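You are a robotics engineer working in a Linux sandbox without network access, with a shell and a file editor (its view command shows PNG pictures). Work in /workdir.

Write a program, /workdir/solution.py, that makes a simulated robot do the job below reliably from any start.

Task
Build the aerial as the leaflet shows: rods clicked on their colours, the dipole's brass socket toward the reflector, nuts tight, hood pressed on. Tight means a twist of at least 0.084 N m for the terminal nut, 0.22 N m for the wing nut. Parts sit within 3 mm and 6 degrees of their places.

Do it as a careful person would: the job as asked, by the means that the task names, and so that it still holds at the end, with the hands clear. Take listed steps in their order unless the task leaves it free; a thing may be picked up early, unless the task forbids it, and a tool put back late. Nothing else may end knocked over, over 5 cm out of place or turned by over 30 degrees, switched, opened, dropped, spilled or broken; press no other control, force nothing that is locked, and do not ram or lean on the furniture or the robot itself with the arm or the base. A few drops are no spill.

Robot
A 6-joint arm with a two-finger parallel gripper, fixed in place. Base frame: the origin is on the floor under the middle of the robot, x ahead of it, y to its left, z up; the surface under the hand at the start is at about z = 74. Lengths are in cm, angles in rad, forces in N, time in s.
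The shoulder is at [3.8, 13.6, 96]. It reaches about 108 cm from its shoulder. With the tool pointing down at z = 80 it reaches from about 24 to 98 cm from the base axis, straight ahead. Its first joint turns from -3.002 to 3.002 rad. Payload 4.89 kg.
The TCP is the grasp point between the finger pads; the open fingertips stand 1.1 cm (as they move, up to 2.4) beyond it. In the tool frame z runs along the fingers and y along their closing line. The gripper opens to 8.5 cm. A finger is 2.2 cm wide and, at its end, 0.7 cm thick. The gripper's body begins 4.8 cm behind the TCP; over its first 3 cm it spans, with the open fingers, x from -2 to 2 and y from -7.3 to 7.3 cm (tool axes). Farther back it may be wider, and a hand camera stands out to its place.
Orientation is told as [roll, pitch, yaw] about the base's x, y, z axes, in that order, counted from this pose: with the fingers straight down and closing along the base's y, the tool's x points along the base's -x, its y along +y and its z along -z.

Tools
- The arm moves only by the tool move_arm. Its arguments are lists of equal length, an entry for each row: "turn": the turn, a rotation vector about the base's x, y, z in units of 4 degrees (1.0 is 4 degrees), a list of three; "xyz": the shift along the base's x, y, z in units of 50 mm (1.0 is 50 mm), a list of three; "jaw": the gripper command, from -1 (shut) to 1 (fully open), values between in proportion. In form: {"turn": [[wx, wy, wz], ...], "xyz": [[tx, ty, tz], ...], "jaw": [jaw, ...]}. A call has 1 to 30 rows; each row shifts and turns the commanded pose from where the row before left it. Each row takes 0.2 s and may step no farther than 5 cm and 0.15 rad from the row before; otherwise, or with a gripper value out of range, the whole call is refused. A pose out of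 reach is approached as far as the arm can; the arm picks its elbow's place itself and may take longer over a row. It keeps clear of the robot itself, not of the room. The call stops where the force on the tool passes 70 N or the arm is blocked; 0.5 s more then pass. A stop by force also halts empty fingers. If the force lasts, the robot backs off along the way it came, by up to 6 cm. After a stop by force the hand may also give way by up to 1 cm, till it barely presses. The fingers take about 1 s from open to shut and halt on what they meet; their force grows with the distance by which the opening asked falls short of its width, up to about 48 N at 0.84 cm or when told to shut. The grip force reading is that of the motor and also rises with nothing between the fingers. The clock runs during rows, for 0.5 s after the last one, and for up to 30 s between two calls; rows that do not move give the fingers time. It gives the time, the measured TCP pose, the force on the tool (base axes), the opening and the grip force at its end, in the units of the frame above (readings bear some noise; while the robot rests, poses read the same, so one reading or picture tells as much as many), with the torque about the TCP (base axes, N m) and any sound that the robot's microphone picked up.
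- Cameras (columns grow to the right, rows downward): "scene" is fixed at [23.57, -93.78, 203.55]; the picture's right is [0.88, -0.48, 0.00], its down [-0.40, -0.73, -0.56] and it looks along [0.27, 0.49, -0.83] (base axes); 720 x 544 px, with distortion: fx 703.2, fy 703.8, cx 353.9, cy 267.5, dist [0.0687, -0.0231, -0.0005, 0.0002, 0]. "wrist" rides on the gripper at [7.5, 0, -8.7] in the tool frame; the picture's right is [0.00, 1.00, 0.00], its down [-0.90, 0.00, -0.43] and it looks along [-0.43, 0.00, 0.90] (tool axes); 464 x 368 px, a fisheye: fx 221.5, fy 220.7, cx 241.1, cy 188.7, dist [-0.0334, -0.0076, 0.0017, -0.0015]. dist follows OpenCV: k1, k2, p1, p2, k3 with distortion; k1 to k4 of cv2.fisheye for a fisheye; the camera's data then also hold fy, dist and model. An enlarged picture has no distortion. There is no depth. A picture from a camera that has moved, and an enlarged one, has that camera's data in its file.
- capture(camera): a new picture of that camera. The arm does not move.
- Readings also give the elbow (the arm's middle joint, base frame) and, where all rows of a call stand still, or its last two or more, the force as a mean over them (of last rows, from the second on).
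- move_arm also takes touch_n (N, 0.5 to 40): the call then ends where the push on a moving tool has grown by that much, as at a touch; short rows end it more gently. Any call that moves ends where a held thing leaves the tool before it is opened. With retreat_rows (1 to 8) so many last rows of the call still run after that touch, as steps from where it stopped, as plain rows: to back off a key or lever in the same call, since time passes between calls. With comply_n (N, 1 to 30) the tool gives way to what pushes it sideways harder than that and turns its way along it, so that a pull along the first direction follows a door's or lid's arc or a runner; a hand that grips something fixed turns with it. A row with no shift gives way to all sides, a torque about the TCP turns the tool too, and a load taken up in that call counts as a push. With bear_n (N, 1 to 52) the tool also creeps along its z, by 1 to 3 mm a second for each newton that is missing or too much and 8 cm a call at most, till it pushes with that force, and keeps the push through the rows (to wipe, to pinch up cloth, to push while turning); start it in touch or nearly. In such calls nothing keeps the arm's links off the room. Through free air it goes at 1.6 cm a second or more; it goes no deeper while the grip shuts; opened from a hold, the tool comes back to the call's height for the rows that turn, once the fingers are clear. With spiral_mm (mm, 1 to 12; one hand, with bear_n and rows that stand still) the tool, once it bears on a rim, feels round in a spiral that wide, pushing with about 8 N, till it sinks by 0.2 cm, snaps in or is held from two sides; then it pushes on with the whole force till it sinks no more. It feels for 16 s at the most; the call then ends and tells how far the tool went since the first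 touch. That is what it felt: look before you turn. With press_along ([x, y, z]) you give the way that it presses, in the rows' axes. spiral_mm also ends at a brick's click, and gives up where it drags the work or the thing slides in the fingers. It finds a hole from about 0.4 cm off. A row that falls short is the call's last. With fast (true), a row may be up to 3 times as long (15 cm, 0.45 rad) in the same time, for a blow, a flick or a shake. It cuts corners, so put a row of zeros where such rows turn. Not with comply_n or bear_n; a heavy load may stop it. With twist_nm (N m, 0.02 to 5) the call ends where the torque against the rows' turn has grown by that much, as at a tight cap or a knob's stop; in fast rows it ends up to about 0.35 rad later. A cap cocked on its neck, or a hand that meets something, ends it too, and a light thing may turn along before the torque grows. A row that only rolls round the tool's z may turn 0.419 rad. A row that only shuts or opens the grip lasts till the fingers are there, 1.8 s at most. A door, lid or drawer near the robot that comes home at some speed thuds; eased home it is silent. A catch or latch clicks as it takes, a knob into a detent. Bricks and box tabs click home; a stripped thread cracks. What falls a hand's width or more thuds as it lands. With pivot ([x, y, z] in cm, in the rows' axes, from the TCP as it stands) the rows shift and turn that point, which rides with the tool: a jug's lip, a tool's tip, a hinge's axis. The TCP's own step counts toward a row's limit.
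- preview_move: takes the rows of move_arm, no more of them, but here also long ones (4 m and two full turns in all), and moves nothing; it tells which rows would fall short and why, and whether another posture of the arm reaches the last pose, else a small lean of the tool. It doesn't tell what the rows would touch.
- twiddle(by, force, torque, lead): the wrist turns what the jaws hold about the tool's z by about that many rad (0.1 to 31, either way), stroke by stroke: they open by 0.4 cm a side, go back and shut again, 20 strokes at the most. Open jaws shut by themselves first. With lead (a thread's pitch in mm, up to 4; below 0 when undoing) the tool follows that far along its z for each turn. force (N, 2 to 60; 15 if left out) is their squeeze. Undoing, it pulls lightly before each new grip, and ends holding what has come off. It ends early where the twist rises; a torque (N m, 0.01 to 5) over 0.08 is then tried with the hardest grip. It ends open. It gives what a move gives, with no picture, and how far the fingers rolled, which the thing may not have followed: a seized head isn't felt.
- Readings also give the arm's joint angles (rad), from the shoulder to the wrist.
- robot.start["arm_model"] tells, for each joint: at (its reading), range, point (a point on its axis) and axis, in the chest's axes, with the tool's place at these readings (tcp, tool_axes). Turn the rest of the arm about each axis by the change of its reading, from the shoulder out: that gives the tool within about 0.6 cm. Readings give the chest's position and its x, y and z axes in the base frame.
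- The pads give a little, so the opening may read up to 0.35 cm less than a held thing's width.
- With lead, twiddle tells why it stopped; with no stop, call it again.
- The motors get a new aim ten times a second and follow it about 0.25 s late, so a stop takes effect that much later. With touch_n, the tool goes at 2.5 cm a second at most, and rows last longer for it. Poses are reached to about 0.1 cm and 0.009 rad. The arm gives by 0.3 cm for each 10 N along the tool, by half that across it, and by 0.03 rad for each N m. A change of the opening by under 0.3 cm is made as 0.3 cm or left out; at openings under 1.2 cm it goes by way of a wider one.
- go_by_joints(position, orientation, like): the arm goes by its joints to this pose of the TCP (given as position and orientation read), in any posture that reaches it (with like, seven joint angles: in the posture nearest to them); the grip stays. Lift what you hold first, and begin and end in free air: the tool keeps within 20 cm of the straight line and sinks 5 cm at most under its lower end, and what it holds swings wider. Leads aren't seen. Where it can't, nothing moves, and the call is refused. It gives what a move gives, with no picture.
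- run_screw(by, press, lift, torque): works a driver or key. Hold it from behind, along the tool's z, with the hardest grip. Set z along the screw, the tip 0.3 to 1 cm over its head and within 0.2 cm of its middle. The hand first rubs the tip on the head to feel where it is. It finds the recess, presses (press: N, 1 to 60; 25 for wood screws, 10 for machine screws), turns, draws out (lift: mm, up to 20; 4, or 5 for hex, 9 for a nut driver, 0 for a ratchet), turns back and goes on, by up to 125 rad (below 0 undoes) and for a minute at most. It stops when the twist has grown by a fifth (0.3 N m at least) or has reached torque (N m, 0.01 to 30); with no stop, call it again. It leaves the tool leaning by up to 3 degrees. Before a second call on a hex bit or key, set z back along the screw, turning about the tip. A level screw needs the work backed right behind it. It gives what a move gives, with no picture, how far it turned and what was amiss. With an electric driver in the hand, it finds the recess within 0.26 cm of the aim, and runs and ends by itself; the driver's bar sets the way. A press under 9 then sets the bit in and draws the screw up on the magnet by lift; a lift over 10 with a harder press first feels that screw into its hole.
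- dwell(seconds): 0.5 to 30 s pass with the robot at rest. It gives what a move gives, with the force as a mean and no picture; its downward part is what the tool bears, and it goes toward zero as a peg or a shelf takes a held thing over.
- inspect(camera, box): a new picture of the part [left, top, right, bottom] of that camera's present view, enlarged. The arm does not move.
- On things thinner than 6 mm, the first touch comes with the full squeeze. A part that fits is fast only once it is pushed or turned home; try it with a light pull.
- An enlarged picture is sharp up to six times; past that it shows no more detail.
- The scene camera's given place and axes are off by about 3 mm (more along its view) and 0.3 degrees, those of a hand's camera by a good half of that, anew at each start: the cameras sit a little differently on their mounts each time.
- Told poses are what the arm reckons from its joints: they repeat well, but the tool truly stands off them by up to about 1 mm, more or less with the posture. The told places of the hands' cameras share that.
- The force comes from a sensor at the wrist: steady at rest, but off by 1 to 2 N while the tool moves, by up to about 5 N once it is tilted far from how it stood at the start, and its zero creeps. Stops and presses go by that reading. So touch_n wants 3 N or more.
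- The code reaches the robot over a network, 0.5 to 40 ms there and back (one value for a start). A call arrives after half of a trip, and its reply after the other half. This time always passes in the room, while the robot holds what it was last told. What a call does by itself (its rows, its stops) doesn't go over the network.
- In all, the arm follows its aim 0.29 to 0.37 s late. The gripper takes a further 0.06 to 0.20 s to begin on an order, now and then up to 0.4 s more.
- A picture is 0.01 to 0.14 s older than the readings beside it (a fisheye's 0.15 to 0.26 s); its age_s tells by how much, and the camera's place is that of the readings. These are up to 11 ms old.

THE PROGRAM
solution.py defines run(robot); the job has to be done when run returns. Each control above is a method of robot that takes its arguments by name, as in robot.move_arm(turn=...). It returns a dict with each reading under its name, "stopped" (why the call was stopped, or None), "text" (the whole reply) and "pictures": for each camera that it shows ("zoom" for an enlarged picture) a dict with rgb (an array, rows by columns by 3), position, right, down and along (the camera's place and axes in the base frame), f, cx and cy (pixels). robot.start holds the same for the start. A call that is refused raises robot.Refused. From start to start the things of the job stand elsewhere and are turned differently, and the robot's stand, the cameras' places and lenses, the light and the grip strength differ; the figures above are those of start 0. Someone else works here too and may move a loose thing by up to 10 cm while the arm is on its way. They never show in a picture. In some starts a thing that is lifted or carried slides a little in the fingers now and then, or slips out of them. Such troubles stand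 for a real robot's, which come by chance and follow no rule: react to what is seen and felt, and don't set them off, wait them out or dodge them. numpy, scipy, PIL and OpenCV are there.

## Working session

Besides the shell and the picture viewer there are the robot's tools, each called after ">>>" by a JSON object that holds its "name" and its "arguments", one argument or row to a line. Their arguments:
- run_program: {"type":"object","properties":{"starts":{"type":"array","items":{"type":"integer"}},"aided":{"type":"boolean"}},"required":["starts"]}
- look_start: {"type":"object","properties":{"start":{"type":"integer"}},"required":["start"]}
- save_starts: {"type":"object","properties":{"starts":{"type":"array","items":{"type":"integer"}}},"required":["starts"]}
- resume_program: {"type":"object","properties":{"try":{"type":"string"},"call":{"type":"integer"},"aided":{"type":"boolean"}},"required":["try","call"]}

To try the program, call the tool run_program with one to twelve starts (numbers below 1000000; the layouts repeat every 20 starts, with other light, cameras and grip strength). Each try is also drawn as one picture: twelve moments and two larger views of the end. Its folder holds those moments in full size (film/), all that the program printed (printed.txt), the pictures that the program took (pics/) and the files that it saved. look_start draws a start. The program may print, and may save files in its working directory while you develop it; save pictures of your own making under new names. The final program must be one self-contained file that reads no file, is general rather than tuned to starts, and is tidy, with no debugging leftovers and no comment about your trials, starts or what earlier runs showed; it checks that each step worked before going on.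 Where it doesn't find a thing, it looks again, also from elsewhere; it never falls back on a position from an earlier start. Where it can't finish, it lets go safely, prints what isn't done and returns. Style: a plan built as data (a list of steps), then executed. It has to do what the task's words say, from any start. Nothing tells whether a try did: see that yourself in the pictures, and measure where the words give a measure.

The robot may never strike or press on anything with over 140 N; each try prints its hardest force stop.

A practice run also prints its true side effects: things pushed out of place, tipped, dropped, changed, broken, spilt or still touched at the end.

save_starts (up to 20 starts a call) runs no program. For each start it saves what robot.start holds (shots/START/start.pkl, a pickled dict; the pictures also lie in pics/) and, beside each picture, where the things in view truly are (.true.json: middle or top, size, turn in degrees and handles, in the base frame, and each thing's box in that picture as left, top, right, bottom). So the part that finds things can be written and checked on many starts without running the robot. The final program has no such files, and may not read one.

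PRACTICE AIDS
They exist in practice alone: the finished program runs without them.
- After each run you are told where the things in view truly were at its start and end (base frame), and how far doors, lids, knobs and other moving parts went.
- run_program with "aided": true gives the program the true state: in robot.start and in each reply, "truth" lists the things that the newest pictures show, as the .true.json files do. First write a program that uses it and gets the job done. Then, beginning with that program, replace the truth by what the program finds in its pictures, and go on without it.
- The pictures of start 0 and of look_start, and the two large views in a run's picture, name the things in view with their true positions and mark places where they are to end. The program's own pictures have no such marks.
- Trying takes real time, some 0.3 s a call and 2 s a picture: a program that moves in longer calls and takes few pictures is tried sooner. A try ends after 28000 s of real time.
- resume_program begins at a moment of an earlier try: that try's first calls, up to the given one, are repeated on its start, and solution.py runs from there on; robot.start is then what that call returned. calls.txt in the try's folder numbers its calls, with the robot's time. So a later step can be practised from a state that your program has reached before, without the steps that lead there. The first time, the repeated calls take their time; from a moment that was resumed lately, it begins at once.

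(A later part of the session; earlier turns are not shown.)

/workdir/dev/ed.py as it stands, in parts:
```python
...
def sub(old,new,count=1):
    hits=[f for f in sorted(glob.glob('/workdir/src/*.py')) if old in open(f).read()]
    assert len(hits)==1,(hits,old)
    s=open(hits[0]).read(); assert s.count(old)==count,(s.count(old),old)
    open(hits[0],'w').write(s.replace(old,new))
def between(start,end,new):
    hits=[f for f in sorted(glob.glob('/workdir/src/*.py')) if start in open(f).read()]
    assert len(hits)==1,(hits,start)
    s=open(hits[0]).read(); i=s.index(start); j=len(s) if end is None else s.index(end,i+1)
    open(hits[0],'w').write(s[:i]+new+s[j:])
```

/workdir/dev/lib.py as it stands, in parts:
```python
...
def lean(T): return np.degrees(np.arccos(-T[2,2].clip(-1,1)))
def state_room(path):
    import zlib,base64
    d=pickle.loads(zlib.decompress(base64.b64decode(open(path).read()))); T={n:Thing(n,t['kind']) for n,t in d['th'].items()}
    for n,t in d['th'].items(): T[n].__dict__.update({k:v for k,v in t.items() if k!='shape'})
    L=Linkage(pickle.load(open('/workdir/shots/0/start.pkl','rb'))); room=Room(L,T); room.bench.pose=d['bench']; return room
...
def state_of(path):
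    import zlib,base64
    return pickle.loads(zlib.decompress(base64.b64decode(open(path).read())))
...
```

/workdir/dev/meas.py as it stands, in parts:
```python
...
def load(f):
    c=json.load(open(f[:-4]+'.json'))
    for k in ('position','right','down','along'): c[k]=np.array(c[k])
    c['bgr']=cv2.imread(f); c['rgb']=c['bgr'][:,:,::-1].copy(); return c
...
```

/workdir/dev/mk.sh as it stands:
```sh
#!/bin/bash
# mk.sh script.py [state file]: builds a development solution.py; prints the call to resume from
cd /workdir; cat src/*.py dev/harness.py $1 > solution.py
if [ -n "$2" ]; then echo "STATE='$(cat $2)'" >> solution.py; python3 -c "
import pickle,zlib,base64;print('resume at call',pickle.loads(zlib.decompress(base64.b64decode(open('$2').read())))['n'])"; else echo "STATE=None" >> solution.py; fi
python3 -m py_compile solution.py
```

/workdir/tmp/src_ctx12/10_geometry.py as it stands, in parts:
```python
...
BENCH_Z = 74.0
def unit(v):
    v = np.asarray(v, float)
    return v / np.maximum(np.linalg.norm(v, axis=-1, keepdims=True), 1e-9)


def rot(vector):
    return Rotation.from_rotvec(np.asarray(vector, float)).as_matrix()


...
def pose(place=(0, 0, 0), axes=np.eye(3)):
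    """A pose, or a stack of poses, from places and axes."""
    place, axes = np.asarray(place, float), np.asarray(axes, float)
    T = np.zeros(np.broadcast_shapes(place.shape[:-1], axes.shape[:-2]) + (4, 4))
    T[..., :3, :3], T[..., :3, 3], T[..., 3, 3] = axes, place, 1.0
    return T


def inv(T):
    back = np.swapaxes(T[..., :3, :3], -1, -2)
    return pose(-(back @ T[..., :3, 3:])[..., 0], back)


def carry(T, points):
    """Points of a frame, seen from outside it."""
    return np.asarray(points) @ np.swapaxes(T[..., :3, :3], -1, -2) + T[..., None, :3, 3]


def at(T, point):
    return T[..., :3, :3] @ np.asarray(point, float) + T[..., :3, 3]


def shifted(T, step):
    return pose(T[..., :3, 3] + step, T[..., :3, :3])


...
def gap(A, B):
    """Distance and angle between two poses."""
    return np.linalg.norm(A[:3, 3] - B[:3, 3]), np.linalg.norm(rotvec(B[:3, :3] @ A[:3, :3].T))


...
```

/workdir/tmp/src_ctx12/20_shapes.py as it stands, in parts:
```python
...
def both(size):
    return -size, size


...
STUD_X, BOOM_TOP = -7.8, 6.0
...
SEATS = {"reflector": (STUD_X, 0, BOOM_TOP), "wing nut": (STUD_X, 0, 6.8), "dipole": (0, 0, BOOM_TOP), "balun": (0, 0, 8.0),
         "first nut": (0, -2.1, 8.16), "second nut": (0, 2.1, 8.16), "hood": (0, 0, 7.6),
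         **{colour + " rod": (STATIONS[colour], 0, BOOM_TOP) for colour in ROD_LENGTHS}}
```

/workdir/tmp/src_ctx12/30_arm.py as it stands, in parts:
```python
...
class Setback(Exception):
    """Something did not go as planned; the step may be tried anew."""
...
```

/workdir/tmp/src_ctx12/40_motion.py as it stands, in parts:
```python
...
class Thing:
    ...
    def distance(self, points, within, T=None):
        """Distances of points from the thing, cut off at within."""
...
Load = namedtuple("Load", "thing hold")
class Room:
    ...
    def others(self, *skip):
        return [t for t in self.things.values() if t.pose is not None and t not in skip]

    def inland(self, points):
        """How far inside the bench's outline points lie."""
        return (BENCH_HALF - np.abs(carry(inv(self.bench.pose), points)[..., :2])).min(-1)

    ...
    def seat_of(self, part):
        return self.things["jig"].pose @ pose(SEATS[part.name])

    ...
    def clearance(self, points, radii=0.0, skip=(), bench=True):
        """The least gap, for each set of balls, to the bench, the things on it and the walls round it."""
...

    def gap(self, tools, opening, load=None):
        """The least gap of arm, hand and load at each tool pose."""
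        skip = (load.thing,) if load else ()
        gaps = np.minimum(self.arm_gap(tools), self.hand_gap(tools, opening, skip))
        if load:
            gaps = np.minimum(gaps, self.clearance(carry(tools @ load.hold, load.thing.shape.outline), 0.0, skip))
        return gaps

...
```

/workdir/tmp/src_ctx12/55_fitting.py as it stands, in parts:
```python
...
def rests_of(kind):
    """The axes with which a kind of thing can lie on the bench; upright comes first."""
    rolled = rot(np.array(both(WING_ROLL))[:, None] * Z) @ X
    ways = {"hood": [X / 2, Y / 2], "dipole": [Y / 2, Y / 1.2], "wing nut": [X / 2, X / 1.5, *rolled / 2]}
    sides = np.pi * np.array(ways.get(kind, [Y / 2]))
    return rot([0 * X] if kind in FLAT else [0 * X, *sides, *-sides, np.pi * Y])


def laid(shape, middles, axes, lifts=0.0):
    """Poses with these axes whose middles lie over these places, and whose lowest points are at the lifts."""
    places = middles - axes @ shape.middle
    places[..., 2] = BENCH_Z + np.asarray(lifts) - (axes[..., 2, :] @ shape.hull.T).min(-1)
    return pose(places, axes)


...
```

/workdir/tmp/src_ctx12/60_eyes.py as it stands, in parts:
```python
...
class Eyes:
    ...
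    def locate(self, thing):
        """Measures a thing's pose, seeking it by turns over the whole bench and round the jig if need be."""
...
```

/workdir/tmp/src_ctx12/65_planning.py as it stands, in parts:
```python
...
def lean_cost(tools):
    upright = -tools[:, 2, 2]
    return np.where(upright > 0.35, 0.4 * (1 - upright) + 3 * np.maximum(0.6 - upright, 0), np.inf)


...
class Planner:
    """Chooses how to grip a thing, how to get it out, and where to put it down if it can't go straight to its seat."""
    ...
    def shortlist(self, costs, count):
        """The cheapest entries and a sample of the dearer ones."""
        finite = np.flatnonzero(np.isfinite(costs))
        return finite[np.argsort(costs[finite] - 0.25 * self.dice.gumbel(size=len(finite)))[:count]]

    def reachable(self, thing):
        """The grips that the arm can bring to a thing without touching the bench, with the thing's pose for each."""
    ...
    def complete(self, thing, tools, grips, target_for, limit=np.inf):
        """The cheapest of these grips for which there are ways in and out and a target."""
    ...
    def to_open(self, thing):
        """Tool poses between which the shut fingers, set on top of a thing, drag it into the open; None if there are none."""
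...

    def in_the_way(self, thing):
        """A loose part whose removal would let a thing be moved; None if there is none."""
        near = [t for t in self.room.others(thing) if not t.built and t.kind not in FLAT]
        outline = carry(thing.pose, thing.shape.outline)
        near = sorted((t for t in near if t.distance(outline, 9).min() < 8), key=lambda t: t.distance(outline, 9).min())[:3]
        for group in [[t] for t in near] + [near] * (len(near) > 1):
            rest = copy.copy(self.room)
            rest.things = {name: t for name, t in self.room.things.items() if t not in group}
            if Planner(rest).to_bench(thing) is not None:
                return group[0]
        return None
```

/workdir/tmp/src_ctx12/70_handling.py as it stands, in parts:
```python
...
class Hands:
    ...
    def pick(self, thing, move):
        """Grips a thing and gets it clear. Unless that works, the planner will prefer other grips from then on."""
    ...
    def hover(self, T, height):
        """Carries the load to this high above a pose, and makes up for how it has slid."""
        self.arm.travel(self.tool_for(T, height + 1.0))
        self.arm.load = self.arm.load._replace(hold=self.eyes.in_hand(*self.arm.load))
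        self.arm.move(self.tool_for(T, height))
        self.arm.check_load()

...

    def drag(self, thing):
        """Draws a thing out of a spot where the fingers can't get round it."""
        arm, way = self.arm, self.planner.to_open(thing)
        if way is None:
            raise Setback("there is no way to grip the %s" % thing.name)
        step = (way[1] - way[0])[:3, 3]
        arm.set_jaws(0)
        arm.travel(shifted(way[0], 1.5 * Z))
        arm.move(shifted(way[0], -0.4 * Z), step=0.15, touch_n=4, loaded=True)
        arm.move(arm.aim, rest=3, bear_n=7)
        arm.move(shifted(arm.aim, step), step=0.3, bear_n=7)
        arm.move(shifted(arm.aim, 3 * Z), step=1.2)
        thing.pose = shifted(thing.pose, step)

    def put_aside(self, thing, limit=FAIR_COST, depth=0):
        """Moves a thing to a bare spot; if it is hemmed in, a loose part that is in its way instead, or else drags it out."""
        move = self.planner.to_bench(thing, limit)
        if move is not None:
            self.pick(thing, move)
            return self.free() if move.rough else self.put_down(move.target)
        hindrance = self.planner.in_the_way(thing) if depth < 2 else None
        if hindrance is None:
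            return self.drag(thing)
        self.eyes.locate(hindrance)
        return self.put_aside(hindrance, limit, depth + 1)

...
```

>>> {"name": "run_program", "arguments": {
  "starts": [1018,1019,1020,1021,1022,1023]
}}

```text
start 1018: the program ran to its end; ended at 1504 s after 985 calls; force stops 0; side effects: none; picture: runs/067_start1018/film.png
truly, at the start (base frame, cm): 
truly, at the end (base frame, cm): reflector bar middle [56.3, 2.9, 79.8], turned -90.0 degrees; wing nut middle [56.3, 2.8, 81.7], turned 74.0 degrees; folded dipole middle [56.3, -4.5, 81.0], turned -90.0 degrees; weather hood middle [56.3, -5.0, 83.1], turned 90.0 degrees; director rod middle [56.3, -11.5, 80.3], turned -90.0 degrees; director rod middle [56.3, -17.0, 80.3], turned -90.0 degrees; director rod middle [56.3, -22.5, 80.3], turned -90.0 degrees; director rod middle [56.3, -28.0, 80.3], turned 90.0 degrees; director rod middle [56.3, -33.5, 80.3], turned 90.0 degrees; short batten middle [49.8, -46.3, 75.2], turned -80.0 degrees; narrow board middle [53.3, -56.8, 74.4], turned -90.0 degrees; leaflet middle [87.6, -15.7, 87.3], turned -78.0 degrees
screw_on, wing nut: the wing nut slipped out of the fingers
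click_on, green rod: the green rod slipped out of the fingers
The aerial is built.

start 1019: the program ran to its end; ended at 1252 s after 870 calls; force stops 0; side effects: none; picture: runs/067_start1019/film.png
truly, at the start (base frame, cm): reflector bar middle [44.9, -39.1, 76.2], turned -87.0 degrees; balun board middle [38.0, -19.3, 74.6], turned 88.0 degrees; wing nut middle [61.2, -61.7, 75.5], turned 115.0 degrees; folded dipole middle [42.3, -62.5, 76.1], turned -30.0 degrees; terminal nut middle [46.9, -16.8, 74.6], turned 144.0 degrees; terminal nut middle [62.9, -27.1, 74.6], turned -2.0 degrees; weather hood middle [70.8, -52.5, 75.9], turned 108.0 degrees; director rod middle [68.5, 19.0, 75.0], turned 9.0 degrees; director rod middle [57.6, 40.3, 75.0], turned 63.0 degrees; director rod middle [59.0, 11.5, 75.0], turned -96.0 degrees; director rod middle [45.3, -5.0, 75.0], turned -137.0 degrees; director rod middle [63.2, -5.4, 75.0], turned 1.0 degrees; leaflet middle [83.9, -13.5, 87.3], turned -74.0 degrees; long batten middle [57.4, 23.3, 75.2], turned -88.0 degrees
truly, at the end (base frame, cm): reflector bar middle [56.3, 2.8, 79.8], turned -90.0 degrees; wing nut middle [56.3, 2.8, 81.7], turned 56.0 degrees; folded dipole middle [56.3, -4.5, 81.0], turned -90.0 degrees; weather hood middle [56.3, -5.0, 83.1], turned 90.0 degrees; director rod middle [56.3, -11.5, 80.3], turned 90.0 degrees; director rod middle [56.3, -17.0, 80.3], turned -90.0 degrees; director rod middle [56.3, -22.5, 80.3], turned 90.0 degrees; director rod middle [56.3, -28.0, 80.3], turned -90.0 degrees; director rod middle [56.3, -33.5, 80.3], turned 90.0 degrees; short batten middle [45.1, -43.1, 75.2], turned -87.0 degrees; narrow board middle [61.8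, -60.3, 74.4], turned -66.0 degrees; leaflet middle [83.9, -13.5, 87.3], turned -74.0 degrees
lay_on, balun: the balun has moved
The aerial is built.

start 1020: the program ran to its end; ended at 1553 s after 1051 calls; force stops 0; side effects: none; picture: runs/067_start1020/film.png
truly, at the start (base frame, cm): reflector bar middle [51.2, -50.9, 75.0], turned -173.0 degrees; balun board middle [73.3, -10.9, 74.6], turned -63.0 degrees; wing nut middle [55.7, -36.3, 74.7], turned 161.0 degrees; folded dipole middle [53.4, -20.0, 76.1], turned -129.0 degrees; terminal nut middle [80.7, -59.1, 74.6], turned -151.0 degrees; terminal nut middle [70.7, -29.0, 74.6], turned -158.0 degrees; weather hood middle [66.8, -51.0, 76.1], turned 162.0 degrees; director rod middle [73.0, 49.0, 75.0], turned 93.0 degrees; director rod middle [77.2, 43.6, 75.0], turned 49.0 degrees; director rod middle [73.6, 6.1, 75.0], turned 92.0 degrees; director rod middle [62.3, 30.6, 75.0], turned 163.0 degrees; director rod middle [53.7, 5.4, 75.0], turned 56.0 degrees; short batten middle [62.8, -35.0, 75.2], turned -90.0 degrees
truly, at the end (base frame, cm): reflector bar middle [66.3, 12.7, 79.8], turned -90.0 degrees; wing nut middle [66.3, 12.8, 81.7], turned -90.0 degrees; folded dipole middle [66.3, 5.5, 81.0], turned -90.0 degrees; weather hood middle [66.3, 5.0, 83.1], turned -90.0 degrees; director rod middle [66.3, -1.5, 80.3], turned 90.0 degrees; director rod middle [66.3, -7.0, 80.3], turned -90.0 degrees; director rod middle [66.3, -12.5, 80.3], turned 90.0 degrees; director rod middle [66.3, -18.0, 80.3], turned 90.0 degrees; director rod middle [66.3, -23.5, 80.3], turned 91.0 degrees; short batten middle [62.8, -35.0, 75.2], turned -90.0 degrees; narrow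 board middle [64.1, -47.1, 74.4], turned -93.0 degrees; leaflet middle [96.2, -9.2, 87.3], turned -80.0 degrees
screw_on, wing nut: the thread does not take the wing nut
screw_on, first nut: the first nut slipped out of the fingers
screw_on, first nut: the first nut slipped out of the fingers
click_on, red rod: the red rod does not go onto its seat
The aerial is built.

start 1021: the program ran to its end; ended at 1843 s after 1228 calls; force stops 0; side effects: none; picture: runs/067_start1021/film.png
truly, at the start (base frame, cm): reflector bar middle [56.2, 22.6, 75.0], turned 34.0 degrees; balun board middle [41.8, 13.5, 74.6], turned 137.0 degrees; wing nut middle [82.6, -4.4, 74.7], turned -1.0 degrees; folded dipole middle [83.2, 12.7, 76.1], turned -136.0 degrees; terminal nut middle [38.7, 8.8, 74.6], turned -73.0 degrees; terminal nut middle [58.8, -1.4, 74.6], turned 3.0 degrees; weather hood middle [66.3, -17.3, 75.9], turned -45.0 degrees; director rod middle [32.5, 52.3, 75.0], turned 99.0 degrees; director rod middle [7.4, 65.4, 75.0], turned 107.0 degrees; director rod middle [36.4, 18.6, 75.0], turned 152.0 degrees; director rod middle [4.6, 53.9, 75.0], turned -142.0 degrees; director rod middle [24.7, 32.4, 75.0], turned -71.0 degrees; leaflet middle [66.8, 51.1, 87.3], turned -41.0 degrees; short batten middle [62.1, 5.5, 75.2], turned -45.0 degrees
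truly, at the end (base frame, cm): reflector bar middle [30.7, 41.8, 79.8], turned -45.0 degrees; wing nut middle [30.8, 41.8, 81.7], turned -46.0 degrees; folded dipole middle [35.9, 36.6, 81.0], turned -45.0 degrees; weather hood middle [36.3, 36.3, 83.1], turned -45.0 degrees; director rod middle [40.9, 31.7, 80.3], turned 135.0 degrees; director rod middle [44.8, 27.8, 80.3], turned 135.0 degrees; director rod middle [48.6, 23.9, 80.3], turned 135.0 degrees; director rod middle [52.5, 20.0, 80.3], turned -44.0 degrees; director rod middle [56.4, 16.1, 80.3], turned 135.0 degrees; short batten middle [62.1, 5.5, 75.2], turned -45.0 degrees; narrow board middle [73.4, -3.5, 74.4], turned -46.0 degrees; leaflet middle [66.8, 51.1, 87.3], turned -41.0 degrees
lay_on, reflector: the reflector slipped out of the fingers
lay_on, reflector: the reflector has moved
lay_on, reflector: the reflector has moved
lay_on, reflector: the reflector slipped out of the fingers
screw_on, wing nut: the wing nut slipped out of the fingers
make_room, dipole: the yellow rod slipped out of the fingers
click_on, dipole: the dipole slipped out of the fingers
make_room, red rod: the yellow rod slipped out of the fingers
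click_on, blue rod: the blue rod does not go onto its seat
The aerial is built.

start 1022: the program ran to its end; ended at 1178 s after 790 calls; force stops 0; side effects: none; picture: runs/067_start1022/film.png
truly, at the start (base frame, cm): reflector bar middle [43.0, -41.6, 75.0], turned -178.0 degrees; balun board middle [86.3, -29.4, 74.6], turned -152.0 degrees; wing nut middle [47.5, -22.8, 74.7], turned 133.0 degrees; folded dipole middle [62.4, -31.6, 76.1], turned 40.0 degrees; terminal nut middle [49.4, -29.5, 74.6], turned -51.0 degrees; terminal nut middle [51.7, -10.0, 74.6], turned 105.0 degrees; weather hood middle [61.4, -55.3, 75.4], turned 109.0 degrees; director rod middle [46.5, 13.1, 75.0], turned -90.0 degrees; director rod middle [44.7, 24.5, 75.0], turned -93.0 degrees; director rod middle [62.1, 18.4, 75.0], turned 147.0 degrees; director rod middle [54.1, 3.3, 75.0], turned -151.0 degrees; director rod middle [61.8, 45.4, 75.0], turned -125.0 degrees; long batten middle [55.9, 28.6, 75.2], turned -86.0 degrees; leaflet middle [84.4, 4.0, 87.3], turned -84.0 degrees
truly, at the end (base frame, cm): reflector bar middle [61.3, 12.8, 79.8], turned -90.0 degrees; wing nut middle [61.3, 12.8, 81.7], turned 88.0 degrees; folded dipole middle [61.3, 5.5, 81.0], turned -90.0 degrees; weather hood middle [61.3, 5.0, 83.1], turned 90.0 degrees; director rod middle [61.3, -1.5, 80.3], turned 90.0 degrees; director rod middle [61.3, -7.0, 80.3], turned 90.0 degrees; director rod middle [61.3, -12.5, 80.3], turned 90.0 degrees; director rod middle [61.3, -18.0, 80.3], turned 90.0 degrees; director rod middle [61.3, -23.5, 80.3], turned -90.0 degrees; short batten middle [56.2, -35.1, 75.2], turned -93.0 degrees; narrow board middle [58.3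, -46.8, 74.4], turned -90.0 degrees; leaflet middle [84.4, 4.0, 87.3], turned -84.0 degrees
The aerial is built.

start 1023: the program ran to its end; ended at 1216 s after 846 calls; force stops 0; side effects: none; picture: runs/067_start1023/film.png
truly, at the start (base frame, cm): reflector bar middle [58.3, -15.3, 75.0], turned 1.0 degrees; balun board middle [64.2, -18.2, 74.6], turned 103.0 degrees; wing nut middle [96.2, -26.6, 74.7], turned -54.0 degrees; folded dipole middle [89.4, 10.0, 76.1], turned -4.0 degrees; terminal nut middle [95.5, 5.7, 74.6], turned 45.0 degrees; terminal nut middle [89.7, -5.0, 74.6], turned -137.0 degrees; weather hood middle [75.9, -27.8, 76.2], turned 38.0 degrees; director rod middle [66.9, 23.4, 75.0], turned -60.0 degrees; director rod middle [89.2, 34.4, 75.0], turned 165.0 degrees; director rod middle [79.6, 24.7, 75.6], turned -24.0 degrees; director rod middle [63.6, 69.6, 75.0], turned 92.0 degrees; director rod middle [67.2, 37.2, 75.0], turned -104.0 degrees
truly, at the end (base frame, cm): reflector bar middle [81.3, 37.8, 79.8], turned 90.0 degrees; wing nut middle [81.3, 37.8, 81.7], turned -67.0 degrees; folded dipole middle [81.3, 30.5, 81.0], turned -90.0 degrees; weather hood middle [81.3, 30.0, 83.1], turned 90.0 degrees; director rod middle [81.3, 23.5, 80.3], turned 90.0 degrees; director rod middle [81.3, 18.0, 80.3], turned -90.0 degrees; director rod middle [81.3, 12.5, 80.3], turned -90.0 degrees; director rod middle [81.3, 7.0, 80.3], turned -90.0 degrees; director rod middle [81.3, 1.5, 80.3], turned 90.0 degrees; short batten middle [77.8, -10.0, 75.2], turned -90.0 degrees; narrow board middle [77.3, -25.8, 74.4], turned -93.0 degrees; leaflet middle [113.2, 23.3, 87.3], turned -81.0 degrees
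The aerial is built.
```

```bash
cd /workdir; cat dev/t69.py; cat dev/drop.py; cat dev/at.py; cat dev/step.py
```

```text
# parts dropped round the jig: share without any plan. t69.py name count [layout states]
exec(open('/workdir/dev/lib.py').read())
np.set_printoptions(precision=2,suppress=True,linewidth=200)
name,count=sys.argv[1],int(sys.argv[2]); dice=np.random.default_rng(int(os.environ.get('S',0)))
F=['runs/062_start100%d/state_00.txt'%k for k in range(6)]; order=list(SEATS); out=[]
for k in range(count):
    room=state_room(F[k%6]); room.linkage.__dict__.update(state_of(F[k%6])['link']); J=room.things['jig'].pose
    for n in order:
        x=room.things[n]; x.built=order.index(n)<order.index(name); x.pose=room.seat_of(x) if x.built else None
    t=room.things[name]; sh=t.shape; sx=SEATS[name][0]
    while True:
        R=rot(dice.uniform(-4,4)*Z)@dice.choice(rests_of(t.kind)); p=np.array([np.clip(sx+dice.normal(0,7),-13,33),dice.uniform(-6,6),0]); on=-7.45<p[0]<23.95 and abs(p[1])<3.5
        T=laid(sh,at(J,p),R,.62*on)
        if room.clearance(carry(T,sh.outline),0.,(t,),bench=False)>0: break
    t.pose=T; P=Planner(room); t0=time.time(); m=P.to_bench(t,FAIR_COST)
    r='drag' if m is None and P.to_open(t) is not None else 'NONE' if m is None else 'rough' if m.rough else 'exact'; out.append(r)
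    if r!='exact': print(k,r,'at',p[:2],'tilt %d'%tilt_of(T),'x',(inv(J)@T)[:3,0],'z',(inv(J)@T)[:3,2],*((m.width,'lean %d'%lean(m.way_in[1]),at(m.hold,sh.middle)) if m else ()),'%.0fs'%(time.time()-t0),flush=True)
print(name,{r:out.count(r) for r in set(out)})
DICE=np.random.default_rng(); DROPPED=[]
_rows=Arm.rows
def rows(s,poses):
    r=_rows(s,poses); n=len(poses)
    if s.load and getattr(s,'travelling',False) and n>9 and s.load.thing.name not in DROPPED and DICE.random()<(.3 if 'rod' in s.load.thing.name else .7):
        i=DICE.integers(0,n-7); DROPPED.append(s.load.thing.name); say('DROPPING',s.load.thing.name,'near',f2(poses[i+2][:3,3],0),'lean %d'%lean(poses[i+2]))
        for j in range(i,i+4): r['jaw'][j]=min(s.jaw+.6,1)
        s.late=True
    return r
Arm.rows=rows
_travel=Arm.travel
def travel(s,g):
    s.travelling=True
    try: return _travel(s,g)
    finally: s.travelling=False
Arm.travel=travel
def script(B):
    t0=time.process_time()
    for i,(action,name) in enumerate(PLAN_OF_WORK):
        if i<getattr(B,'step',0): continue
        ok=attempt(ROBOT,B,action,name); B.step=i+1; save(B,'%02d'%i); log('=== done',ok,action.__name__,name,'t',B.arm.reply.get('t'),'cpu %d'%(time.process_time()-t0))
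        if not ok: say('FAILED',action.__name__,name); return
    say('BUILT')
# at.py run call [script]: builds a dev solution that goes on from the end of the recorded study nearest to that call
exec(open('/workdir/dev/lib.py').read())
import zlib,base64,subprocess
run,n='runs/'+sys.argv[1],int(sys.argv[2])
e=[e for e in events(run) if e['what'] in('study','survey') and e['shots'] and e['shots'][0][0]<=n<=e['shots'][-1][0]+1][0]
calls={int(l.split()[0]):l.split()[-1] for l in open(run+'/calls.txt')}; k=e['shots'][-1][0]
while calls[k]!='move_arm': k-=1
d=max((d for d in map(state_of,glob.glob(run+'/state_*.txt')) if d['n']<=k),key=lambda d:(d['n'],d['own']['step']))
for name,t in d['th'].items(): t.update(pose=e['after'][name],built=name in e['built'],missed=[])
d['a'].update(tool=e['tool'],aim=e['tool'],trust=0,jaw=1.0,load=None,opening=8.53); d['n']=k
open('tmp/state.txt','wb').write(base64.b64encode(zlib.compress(pickle.dumps(d))))
subprocess.run(['dev/mk.sh',sys.argv[3] if len(sys.argv)>3 else 'dev/fetch.py','tmp/state.txt'])
# the pending step in full
def script(B):
    action,name=PLAN_OF_WORK[B.step]; global ATTEMPTS; ATTEMPTS=5
    say('RESULT',attempt(ROBOT,B,action,name),name)
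```

```bash
cd /workdir && (timeout 550 python3 dev/t69.py "first nut" 70 > tmp/mc1.txt 2>&1 &) ; timeout 550 python3 dev/t69.py "wing nut" 70 > tmp/mc2.txt 2>&1; sleep 5; grep -h "NONE\|drag" tmp/mc1.txt | cut -c1-100; echo; grep -h "NONE\|drag" tmp/mc2.txt | cut -c1-100
```

```text
6 NONE at [-5.2   5.77] tilt 89 x [ 0. -0.  1.] z [-0.8  -0.59 -0.  ] 6s
7 NONE at [-7.07 -1.33] tilt 180 x [ 0.64 -0.76 -0.  ] z [-0.  0. -1.] 7s
8 NONE at [3.79 0.3 ] tilt 89 x [-0.   -0.01  1.  ] z [-0.22  0.98  0.01] 8s
9 NONE at [-0.91  5.21] tilt 89 x [ 0.  0. -1.] z [1.   0.06 0.  ] 5s
11 NONE at [1.85 4.68] tilt 89 x [-0. -0.  1.] z [ 0.68 -0.73 -0.  ] 6s
28 NONE at [-0.53  0.15] tilt 89 x [ 0.  0. -1.] z [-0.98 -0.18 -0.  ] 9s
35 NONE at [-0.76 -1.62] tilt 180 x [-0.63 -0.78 -0.  ] z [ 0.  0. -1.] 9s
36 NONE at [-2.02 -2.71] tilt 179 x [0.23 0.97 0.  ] z [-0.  0. -1.] 9s

22 NONE at [-7.27 -3.1 ] tilt 90 x [-0.2   0.94  0.29] z [0.98 0.21 0.  ] 5s
27 NONE at [-8.56 -1.62] tilt 90 x [0.36 0.89 0.29] z [-0.93  0.37  0.  ] 2s
29 NONE at [-7.88  4.38] tilt 119 x [-1.   -0.05 -0.  ] z [ 0.04 -0.86 -0.5 ] 17s
49 NONE at [-6.66 -3.3 ] tilt 119 x [-1.   -0.04  0.  ] z [ 0.03 -0.86 -0.5 ] 5s
51 NONE at [-7.84  2.93] tilt 180 x [-0.05  1.    0.  ] z [ 0.  0. -1.] 4s
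57 NONE at [-6.99 -5.12] tilt 90 x [-0.73  0.63  0.29] z [-0.65 -0.76 -0.  ] 3s
61 NONE at [-5.98  3.04] tilt 90 x [ 0.95 -0.11  0.29] z [0.12 0.99 0.  ] 10s
66 NONE at [-7.33  3.47] tilt 89 x [ 0.43 -0.9  -0.  ] z [-0.9  -0.43 -0.  ] 6s
wing nut {'NONE': 8, 'rough': 35, 'exact': 27}
```

```bash
cd /workdir && for r in runs/06[2-6]_start10*; do grep -A3 "nut slipped out" $r/log.txt | grep -v move_arm | head -0; grep -v move_arm $r/log.txt | awk -v r=$r '/nut slipped out/{print r, $0; f=1; next} f&&/study .*nut True/{print "      ->",$0; f=0}' | cut -c1-150; done
```

```text
runs/062_start1000  187 SETBACK the wing nut slipped out of the fingers op [3.68, 3.6, 2.84, 2.84]
      ->  223 study wing nut True [64.8 7.5 75.5] tilt 0 lift 0.64 
runs/062_start1002  225 SETBACK the wing nut slipped out of the fingers op [3.68, 3.68, 2.76, 2.76]
      ->  274 study wing nut True [54.4 -16.7 74.8] tilt 0 lift 0.00 
runs/062_start1002  585 SETBACK the second nut slipped out of the fingers op [2.28, 1.28, 0.36, 0.36]
      ->  621 study second nut True [45.1 -31.9 74.9] tilt 0 lift 0.00 
runs/062_start1003  240 SETBACK the wing nut slipped out of the fingers op [3.67, 3.67, 2.75, 2.75]
      ->  402 study first nut True [89.8 -5.1 74.6] tilt 90 lift 0.00 
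runs/062_start1005  187 SETBACK the wing nut slipped out of the fingers op [3.67, 3.67, 2.75, 2.75]
      ->  328 study first nut True [61.1 -9.4 74.6] tilt 90 lift 0.00 
runs/063_start1000  239 SETBACK the wing nut slipped out of the fingers op [0.32, 0.32, 0.0, 0.0]
      ->  275 study wing nut True [47.3 1.3 74.8] tilt 0 lift 0.00 
runs/065_start1009  470 SETBACK the second nut slipped out of the fingers op [1.2, 1.2, 0.32, 0.32]
      ->  506 study second nut True [68.5 -3.3 75.5] tilt 0 lift 0.59 
runs/065_start1010  386 SETBACK the first nut slipped out of the fingers op [2.28, 1.2, 0.36, 0.36]
      ->  422 study first nut True [36.8 -41.4 74.6] tilt 89 lift 0.00 
runs/066_start1012  552 SETBACK the second nut slipped out of the fingers op [1.29, 1.29, 0.33, 0.33]
      ->  588 study second nut True [72.5 -22.9 74.6] tilt 90 lift -0.00 
```

```bash
cd /workdir && cat > dev/t71.py <<'E'
# picks and slips by kind and grip width
import glob,re,collections,sys
n=collections.Counter(); s=collections.Counter(); where=collections.defaultdict(list)
for f in sorted(glob.glob('/workdir/runs/0[3-9]*/log.txt')):
    L=open(f).read().split('\n'); cur=None
    if any('DROPPING' in l for l in L): continue
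    for l in L:
        m=re.match(r' *(\d+) pick (.*) w([\d.]+) lean (\d+)/(\d+)',l)
        if m: k=m[2].split()[-1] if m[2]!='wing nut' else 'wing'; pend=(k,m[3]); info=(f.split('/')[-2],m[1],m[4],m[5])
        if '  gripped' in l: cur=pend; n[cur]+=1; g=int(l.split()[0]); ci=info
        if 'slipped out' in l and cur: s[cur]+=1; where[cur].append((*ci,int(l.split()[0])-g)); cur=None
for k in sorted(n): print(k,n[k],s[k],*(where[k] if k[0] in sys.argv[1:] else ()))
E
python3 dev/t71.py wing nut; cat tmp/mc1.txt | grep "NONE" | cut -c1-60
```

```text
('balun', '1.30') 2 0
('balun', '1.80') 45 1
('dipole', '4.20') 47 0
('dipole', '7.40') 2 0
('hood', '4.20') 49 3
('hood', '7.40') 2 0
('nut', '1.32') 198 7 ('037_start66', '391', '0', '0', 75) ('037_start69', '523', '0', '0', 2) ('037_start69', '583', '49', '40', 2) ('062_start1002', '556', '50', '40', 23) ('065_start1009', '462', '0', '0', 2) ('065_start1010', '357', '50', '40', 23) ('066_start1012', '544', '0', '0', 2)
('nut', '1.50') 1 0
('nut', '1.70') 1 0
('nut', '2.25') 1 0
('reflector', '0.80') 50 1
('reflector', '1.80') 57 2
('reflector', '2.52') 15 2
('rod', '0.60') 2 0
('rod', '2.00') 194 5
('rod', '2.52') 280 6
('rod', '3.00') 18 0
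('wing', '1.00') 1 1 ('063_start1000', '230', '54', '54', 3)
('wing', '1.66') 4 0
('wing', '2.00') 1 0
('wing', '2.50') 1 0
('wing', '3.00') 1 0
('wing', '3.50') 1 0
('wing', '3.60') 1 0
('wing', '3.64') 1 0
('wing', '3.70') 118 8 ('037_start63', '229', '0', '0', 8) ('039_start65', '177', '0', '0', 7) ('039_start67', '192', '24', '36', 2) ('045_start81', '152', '10', '51', 2) ('062_start1000', '179', '0', '0', 2) ('062_start1002', '217', '0', '0', 2) ('062_start1003', '227', '0', '0', 7) ('062_start1005', '174', '0', '0', 7)
6 NONE at [-5.2   5.77] tilt 89 x [ 0. -0.  1.] z [-0.8  -0.
7 NONE at [-7.07 -1.33] tilt 180 x [ 0.64 -0.76 -0.  ] z [-0
8 NONE at [3.79 0.3 ] tilt 89 x [-0.   -0.01  1.  ] z [-0.22
9 NONE at [-0.91  5.21] tilt 89 x [ 0.  0. -1.] z [1.   0.06
11 NONE at [1.85 4.68] tilt 89 x [-0. -0.  1.] z [ 0.68 -0.7
28 NONE at [-0.53  0.15] tilt 89 x [ 0.  0. -1.] z [-0.98 -0
35 NONE at [-0.76 -1.62] tilt 180 x [-0.63 -0.78 -0.  ] z [ 
36 NONE at [-2.02 -2.71] tilt 179 x [0.23 0.97 0.  ] z [-0. 
37 NONE at [-0.74 -0.84] tilt 180 x [0.92 0.39 0.  ] z [-0. 
38 NONE at [-2.08 -2.29] tilt 89 x [ 0.    0.01 -1.  ] z [0.
```

```bash
cd /workdir && cat > tmp/e1.py <<'E'
exec(open('/workdir/dev/ed.py').read())
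sub('''    def gap(self, tools, opening, load=None):
        """The least gap of arm, hand and load at each tool pose."""
        skip = (load.thing,) if load else ()
''','''    def gap(self, tools, opening, load=None, skip=()):
        """The least gap of arm, hand and load at each tool pose."""
        skip += (load.thing,) if load else ()
''')
sub('''    def in_the_way(self, thing):
''','''    def by_the_end(self, rod):
        """A move that takes a rod as near to one of its ends as may be; None if there is none."""
        tools, grips = self.reachable(rod)
        costs = grips.cost + 3 * lean_cost(tools) - 0.5 * np.abs(at(grips.tool, 1.5 * Z)[:, 1])
        return self.complete(rod, tools, grips._replace(cost=costs), lambda *held: rod.pose)

    def sweep(self, thing, load, width):
        """How the far end of a held rod sweeps a thing into the open: the tool's pose behind it, the push and the way back; or None."""
        room, middle, outline = self.room, thing.middle(), carry(thing.pose, thing.shape.outline)
        along = load.hold[:3, 1] * np.sign(load.hold[:3, 1] @ load.hold[:3, 3])
        across = unit(np.cross(Z, along))
        tip = pose(at(load.hold, 1.2 * Z) + load.thing.shape.high[1] * along, np.c_[across, along, np.cross(across, along)])
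        ranges = np.array([both(np.pi), (0, 0.3), both(0.5), both(12), (0.3, 2.5), (0.15, 0.6)])
        yaw, pitch, roll, length, beyond, rise = self.dice.uniform(*ranges.T, (6000, 6)).T[..., None]
        axes = rot(yaw * Z) @ rot(-pitch * X)
        pushes, backs = length * axes[..., 0], -9 * axes[..., 1]
        behind = unit(pushes) * ((unit(pushes) @ (outline - middle).T).min(-1, keepdims=True) - 0.7)
        tools = pose(middle + behind + beyond * axes[..., 1] + rise * Z, axes @ rot(roll * Y)) @ inv(tip)
        above = np.c_[(middle + pushes)[:, :2], np.full(len(pushes), BENCH_Z + BOOM_TOP)]
        free = np.min([t.distance(above, 7) for t in room.others(thing, load.thing)] + [room.inland(above) - 5], 0)
        grid = np.array(list(itertools.product(np.linspace(0, 1, 13), np.linspace(0, 1, 7))))
        for i in self.shortlist(np.where(free > 2, (rise - 0.8 * beyond + 0.1 * np.abs(length))[:, 0] - 0.5 * free, np.inf), 2500):
            gaps = room.clearance(outline + np.linspace(0 * Z, pushes[i], 13)[:, None], 0.0, (thing, load.thing), bench=False)
            paths = (shifted(tools[i], shares @ [pushes[i], backs[i]]) for shares in (grid[::42], grid))
            if gaps.min() > min(gaps[0], 0) - 0.1 and all(room.gap(path, width, load, (thing,)).min() > 0.3 for path in paths):
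                return tools[i], pushes[i], backs[i]
        return None

    def in_the_way(self, thing):
''')
between('''    def drag(self, thing):''','''        step = (way[1] - way[0])[:3, 3]''','''    def rake(self, thing):
        """Sweeps a small thing out from under the aerial with a loose rod."""
        arm, rods = self.arm, [t for t in self.arm.room.others(thing) if t.kind.endswith("rod") and not t.built]
        for rod in rods if thing.shape.radius < 5 else []:
            self.eyes.locate(rod)
            move = self.planner.by_the_end(rod)
            sweep = move and self.planner.sweep(thing, Load(rod, move.hold), move.width)
            if sweep:
                tool, push, back = sweep
                self.pick(rod, move)
                self.hover(shifted(tool, back) @ move.hold, 0.0)
                arm.move(shifted(arm.aim, -back), shifted(arm.aim, push - back), step=0.4, touch_n=4)
                arm.move(shifted(arm.aim, back), step=1.2)
                thing.pose = shifted(thing.pose, push)
                return self.free()
        raise Setback("there is no way to grip the %s" % thing.name)

    def drag(self, thing, way):
        """Draws a thing out of a spot where the fingers can't get round it."""
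        arm = self.arm
''')
sub('''        if hindrance is None:
            return self.drag(thing)
''','''        if hindrance is None:
            way = self.planner.to_open(thing)
            return self.rake(thing) if way is None else self.drag(thing, way)
''')
sub('''a loose part that is in its way instead, or else drags it out."""''','''a loose part that is in its way instead, or else shoves it out."""''')
E
cat dev/ed.py; python3 tmp/e1.py; sed -n 68,125p src/70_handling.py
cat > dev/t72.py <<'E'
# rake coverage for nuts under the aerial. t72.py name count
exec(open('/workdir/dev/lib.py').read())
np.set_printoptions(precision=1,suppress=True,linewidth=200)
name,count=sys.argv[1],int(sys.argv[2]); dice=np.random.default_rng(int(os.environ.get('S',0)))
F=sorted(glob.glob('runs/06[256]_start10*/state_03.txt')); order=list(SEATS); out=[]
for k in range(count):
    f=F[k%len(F)]; room=state_room(f); room.linkage.__dict__.update(state_of(f)['link']); J=room.things['jig'].pose
    for n in order:
        x=room.things[n]; x.built=order.index(n)<order.index(name)
        if x.built: x.pose=room.seat_of(x)
    t=room.things[name]; sh=t.shape
    while True:
        R=rot(dice.uniform(-4,4)*Z)@dice.choice(rests_of(t.kind)); p=np.array([dice.uniform(-9,-5.5 if name=='wing nut' else 4),dice.uniform(-6,6),0]); on=-7.45<p[0]<23.95 and abs(p[1])<3.5
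        T=laid(sh,at(J,p),R,.62*on)
        if room.clearance(carry(T,sh.outline),0.,(t,),bench=False)>0: break
    t.pose=T; P=Planner(room); t0=time.time(); r=None
    for rod in [x for x in room.others(t) if x.kind.endswith('rod') and not x.built]:
        m=P.by_the_end(rod); s=m and P.sweep(t,Load(rod,m.hold),m.width)
        if s: r=rod.name; break
    out.append(r)
    print(k,f[9:18],'at',p[:2],r,*(('w%.1f'%m.width,'y %.1f'%inv(m.hold)[1,3],'lean %d'%lean(s[0]),'hand',at(inv(J),s[0][:3,3]),'to',(p+s[1]@J[:3,:3])[:2]) if r else ()),'%.0fs'%(time.time()-t0),flush=True)
print(name,{r:out.count(r) for r in set(out)})
E
(timeout 400 python3 dev/t72.py "first nut" 30 > tmp/mc1.txt 2>&1 &) ; timeout 400 python3 dev/t72.py "wing nut" 18 > tmp/mc2.txt 2>&1; cat tmp/mc1.txt tmp/mc2.txt
```

```text
import glob
def sub(old,new,count=1):
    hits=[f for f in sorted(glob.glob('/workdir/src/*.py')) if old in open(f).read()]
    assert len(hits)==1,(hits,old)
    s=open(hits[0]).read(); assert s.count(old)==count,(s.count(old),old)
    open(hits[0],'w').write(s.replace(old,new))
def between(start,end,new):
    hits=[f for f in sorted(glob.glob('/workdir/src/*.py')) if start in open(f).read()]
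    assert len(hits)==1,(hits,start)
    s=open(hits[0]).read(); i=s.index(start); j=len(s) if end is None else s.index(end,i+1)
    open(hits[0],'w').write(s[:i]+new+s[j:])
            arm.move(shifted(arm.aim, np.clip(13 - self.load_height(), 0, 3.5) * Z), step=1.0)
            arm.check_load()
            spot = self.planner.spot_for(arm.load, arm.aim, arm.opening)
            if spot is not None:
                arm.travel(self.tool_for(spot, 2.0))
            arm.move(shifted(arm.aim, -(self.load_height() + 1.0) * Z), step=0.15, touch_n=3)
            self.let_go()

    def rake(self, thing):
        """Sweeps a small thing out from under the aerial with a loose rod."""
        arm, rods = self.arm, [t for t in self.arm.room.others(thing) if t.kind.endswith("rod") and not t.built]
        for rod in rods if thing.shape.radius < 5 else []:
            self.eyes.locate(rod)
            move = self.planner.by_the_end(rod)
            sweep = move and self.planner.sweep(thing, Load(rod, move.hold), move.width)
            if sweep:
                tool, push, back = sweep
                self.pick(rod, move)
                self.hover(shifted(tool, back) @ move.hold, 0.0)
                arm.move(shifted(arm.aim, -back), shifted(arm.aim, push - back), step=0.4, touch_n=4)
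                arm.move(shifted(arm.aim, back), step=1.2)
                thing.pose = shifted(thing.pose, push)
                return self.free()
        raise Setback("there is no way to grip the %s" % thing.name)

    def drag(self, thing, way):
        """Draws a thing out of a spot where the fingers can't get round it."""
        arm = self.arm
        step = (way[1] - way[0])[:3, 3]
        arm.set_jaws(0)
        arm.travel(shifted(way[0], 1.5 * Z))
        arm.move(shifted(way[0], -0.4 * Z), step=0.15, touch_n=4, loaded=True)
        arm.move(arm.aim, rest=3, bear_n=7)
        arm.move(shifted(arm.aim, step), step=0.3, bear_n=7)
        arm.move(shifted(arm.aim, 3 * Z), step=1.2)
        thing.pose = shifted(thing.pose, step)

    def put_aside(self, thing, limit=FAIR_COST, depth=0):
        """Moves a thing to a bare spot; if it is hemmed in, a loose part that is in its way instead, or else shoves it out."""
        move = self.planner.to_bench(thing, limit)
        if move is not None:
            self.pick(thing, move)
            return self.free() if move.rough else self.put_down(move.target)
        hindrance = self.planner.in_the_way(thing) if depth < 2 else None
        if hindrance is None:
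            way = self.planner.to_open(thing)
            return self.rake(thing) if way is None else self.drag(thing, way)
        self.eyes.locate(hindrance)
        return self.put_aside(hindrance, limit, depth + 1)

    def fetch(self, thing, seat):
        """Takes a thing in a grip that suits its seat, first standing it up if need be; returns the seat turned to suit.

        The reflector's legs are too short for a leaning hand to stand it up on the bench, so it goes to its seat from its side.
        """
        for attempt in range(6):
            self.eyes.locate(thing)
            lenient = attempt > 1 or (thing.kind == "reflector" and thing.pose[2, 2] < 0.5)
0 start1000 at [-8.5 -5.8] red rod w0.6 y 5.9 lean 3 hand [ -9.6 -18.5   3.9] to [-14.7  -4.3] 1s
1 start1001 at [2.9 1.3] red rod w0.6 y -5.7 lean 16 hand [12.4  8.5  5.4] to [ 5.5 -3.8] 2s
2 start1002 at [ 2.1 -5.6] orange rod w0.6 y -5.9 lean 16 hand [ -1.8 -17.5   6.2] to [ 4.8 -6.2] 19s
3 start1003 at [2.2 0.5] red rod w0.6 y -5.9 lean 4 hand [  7.1 -10.6   5.4] to [11.3  5.9] 1s
4 start1004 at [-3.5 -5.7] red rod w0.6 y 5.9 lean 3 hand [-14.3   0.2   4.7] to [-3.7 -6.1] 1s
5 start1005 at [-0.6  1.4] red rod w0.6 y -6.1 lean 12 hand [11.7  4.2  7.3] to [-4.3 11.4] 3s
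6 start1006 at [4.  5.8] red rod w0.6 y 5.9 lean 14 hand [14.  14.   6.7] to [4.9 4.5] 11s
7 start1007 at [-0.1 -1.3] red rod w0.6 y 5.9 lean 16 hand [ 4.4 10.9  7. ] to [ 6.7 -4.3] 2s
8 start1008 at [0.4 0.3] red rod w0.6 y -5.9 lean 2 hand [  7.2 -10.4   4.9] to [8.3 6.9] 1s
9 start1009 at [2.6 5.2] red rod w0.6 y 5.9 lean 11 hand [ 3.9 -7.5  6.1] to [12.9  7.5] 3s
10 start1010 at [-1.6 -2.1] red rod w0.6 y -5.9 lean 8 hand [  6.4 -12.8   5.4] to [7.  5.9] 1s
11 start1011 at [-3.9  4.7] red rod w0.6 y -5.6 lean 12 hand [-12.   13.8   4.3] to [-3.9  4.7] 3s
12 start1012 at [-0.9 -5. ] red rod w0.6 y -5.9 lean 27 hand [ -5.6 -17.4   6.2] to [ 9. -8.] 1s
13 start1013 at [-4.6 -4.2] red rod w0.6 y 5.9 lean 8 hand [-12.5   5.9   6.1] to [-4.5 -4.1] 1s
14 start1014 at [-6.  -5.4] red rod w0.6 y -6.1 lean 12 hand [-14.1   4.8   6.7] to [-13.8 -12.5] 2s
15 start1015 at [-6.4 -4.9] red rod w0.6 y -5.7 lean 29 hand [-10.4 -17.3   6.2] to [-4.  -5.2] 4s
16 start1016 at [-4.3 -4.7] red rod w0.6 y -5.7 lean 6 hand [-16.2  -8.2   4. ] to [-4.3 -4.5] 0s
17 start1017 at [-3.3  5.5] red rod w0.6 y 5.9 lean 23 hand [8.9 5.6 6.9] to [-4.  15.1] 2s
18 start1000 at [-3.   3.1] red rod w0.6 y 5.9 lean 17 hand [8.9 8.9 6.7] to [-4.7  5.8] 2s
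19 start1001 at [-2.1  3.4] red rod w0.6 y -5.7 lean 21 hand [9.6 7.4 6. ] to [-4.2  7.4] 1s
20 start1002 at [0.2 5.2] orange rod w0.6 y -5.9 lean 5 hand [ 5.8 -7.1  5.2] to [6.8 9.1] 5s
21 start1003 at [0.5 5.1] red rod w0.6 y -5.9 lean 7 hand [ 4.8 -6.8  5.3] to [6.6 8.2] 1s
22 start1004 at [2.2 5.8] red rod w0.6 y 5.9 lean 10 hand [14.3  4.4  6.6] to [ 2.2 15.7] 2s
23 start1005 at [-7.1  5.7] red rod w0.6 y -6.1 lean 13 hand [-14.3  -3.9   6.4] to [-12.8  11.6] 3s
24 start1006 at [-2.8 -3.2] red rod w0.6 y 5.9 lean 10 hand [  5.2 -13.9   7.4] to [-12.6  -8.7] 1s
25 start1007 at [ 3.  -2.8] red rod w0.6 y 5.9 lean 28 hand [ -3.1 -13.6   5.9] to [13. -8.] 0s
26 start1008 at [ 3.1 -5.5] red rod w0.6 y -5.9 lean 8 hand [4.8 6.7 6. ] to [ 7.  -6.6] 1s
27 start1009 at [-1.  -5.7] red rod w0.6 y 5.9 lean 5 hand [ -9.4 -16.6   3.9] to [  7.5 -10.5] 1s
28 start1010 at [0.9 0.2] red rod w0.6 y -5.9 lean 2 hand [  8.  -11.    4.4] to [8.5 6.7] 1s
29 start1011 at [-8.1  4.1] red rod w0.6 y -5.6 lean 24 hand [-11.3  -8.4   6.1] to [-15.2   6.3] 2s
first nut {'red rod': 28, 'orange rod': 2}
{'exact': 36, 'NONE': 22, 'rough': 12}
0 start1000 at [-8.9 -5.8] red rod w0.6 y 5.9 lean 4 hand [-17.2 -15.4   4.9] to [  0.9 -11.5] 1s
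1 start1001 at [-6.  -5.6] red rod w0.6 y -5.7 lean 13 hand [-14.9 -15.7   5.4] to [ 0.2 -9.2] 4s
2 start1002 at [-7.5 -5.7] red rod w0.6 y 5.9 lean 12 hand [-14.6 -16.4   6.4] to [ 1.1 -9.1] 3s
3 start1003 at [-6.7  1.4] None 44s
4 start1004 at [-5.5  5.8] red rod w0.6 y 5.9 lean 10 hand [-12.4  -5.4   5.8] to [-14.5  13.5] 3s
5 start1005 at [-6.5  0.3] orange rod w0.6 y -5.7 lean 19 hand [-19.7   0.6   6. ] to [-4.7 -8.4] 9s
6 start1006 at [-5.9  5.2] red rod w0.6 y 5.9 lean 11 hand [ 1.6 15.6  6.5] to [-4.9  4.2] 7s
7 start1007 at [-7.  -2.1] red rod w0.6 y 5.9 lean 14 hand [-17.6  -9.6   7. ] to [-1.7 -7.2] 1s
8 start1008 at [-8.2  4.5] red rod w0.6 y -5.9 lean 12 hand [-12.5  -7.7   6.6] to [-17.8   9.3] 1s
9 start1009 at [-7.8 -4.2] red rod w0.6 y 5.9 lean 5 hand [-16.4 -15.3   4.4] to [ 0.5 -9.3] 1s
10 start1010 at [-8.2 -5.4] red rod w0.6 y -5.9 lean 26 hand [ -3.8 -17.6   5.9] to [-18.4  -7. ] 1s
11 start1011 at [-8.3 -4.9] red rod w0.6 y -5.6 lean 22 hand [-12.  -16.9   6.2] to [-17.4  -0.7] 0s
12 start1012 at [-7.7 -4.7] red rod w0.6 y -5.9 lean 8 hand [-15.5 -15.4   6.2] to [ 2.9 -9.7] 2s
13 start1013 at [-7.5  5.5] red rod w0.6 y 5.9 lean 10 hand [-13.   -6.4   6.2] to [-14.4  10.2] 4s
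14 start1014 at [-7.4  3.1] red rod w0.6 y -6.1 lean 8 hand [-19.1   9.7   6.9] to [ 0.  11.9] 3s
15 start1015 at [-7.1  3.4] red rod w0.6 y -5.7 lean 17 hand [-18.4   9.    4. ] to [-1.6 10.2] 2s
16 start1016 at [-6.4  5.1] red rod w0.6 y -5.7 lean 26 hand [-17.6  13.8   4.7] to [-2.5  8.7] 7s
17 start1017 at [-6.   5.8] red rod w0.6 y 5.9 lean 10 hand [-17.   13.2   6.6] to [-1.2 11.4] 5s
wing nut {None: 1, 'red rod': 16, 'orange rod': 1}
```

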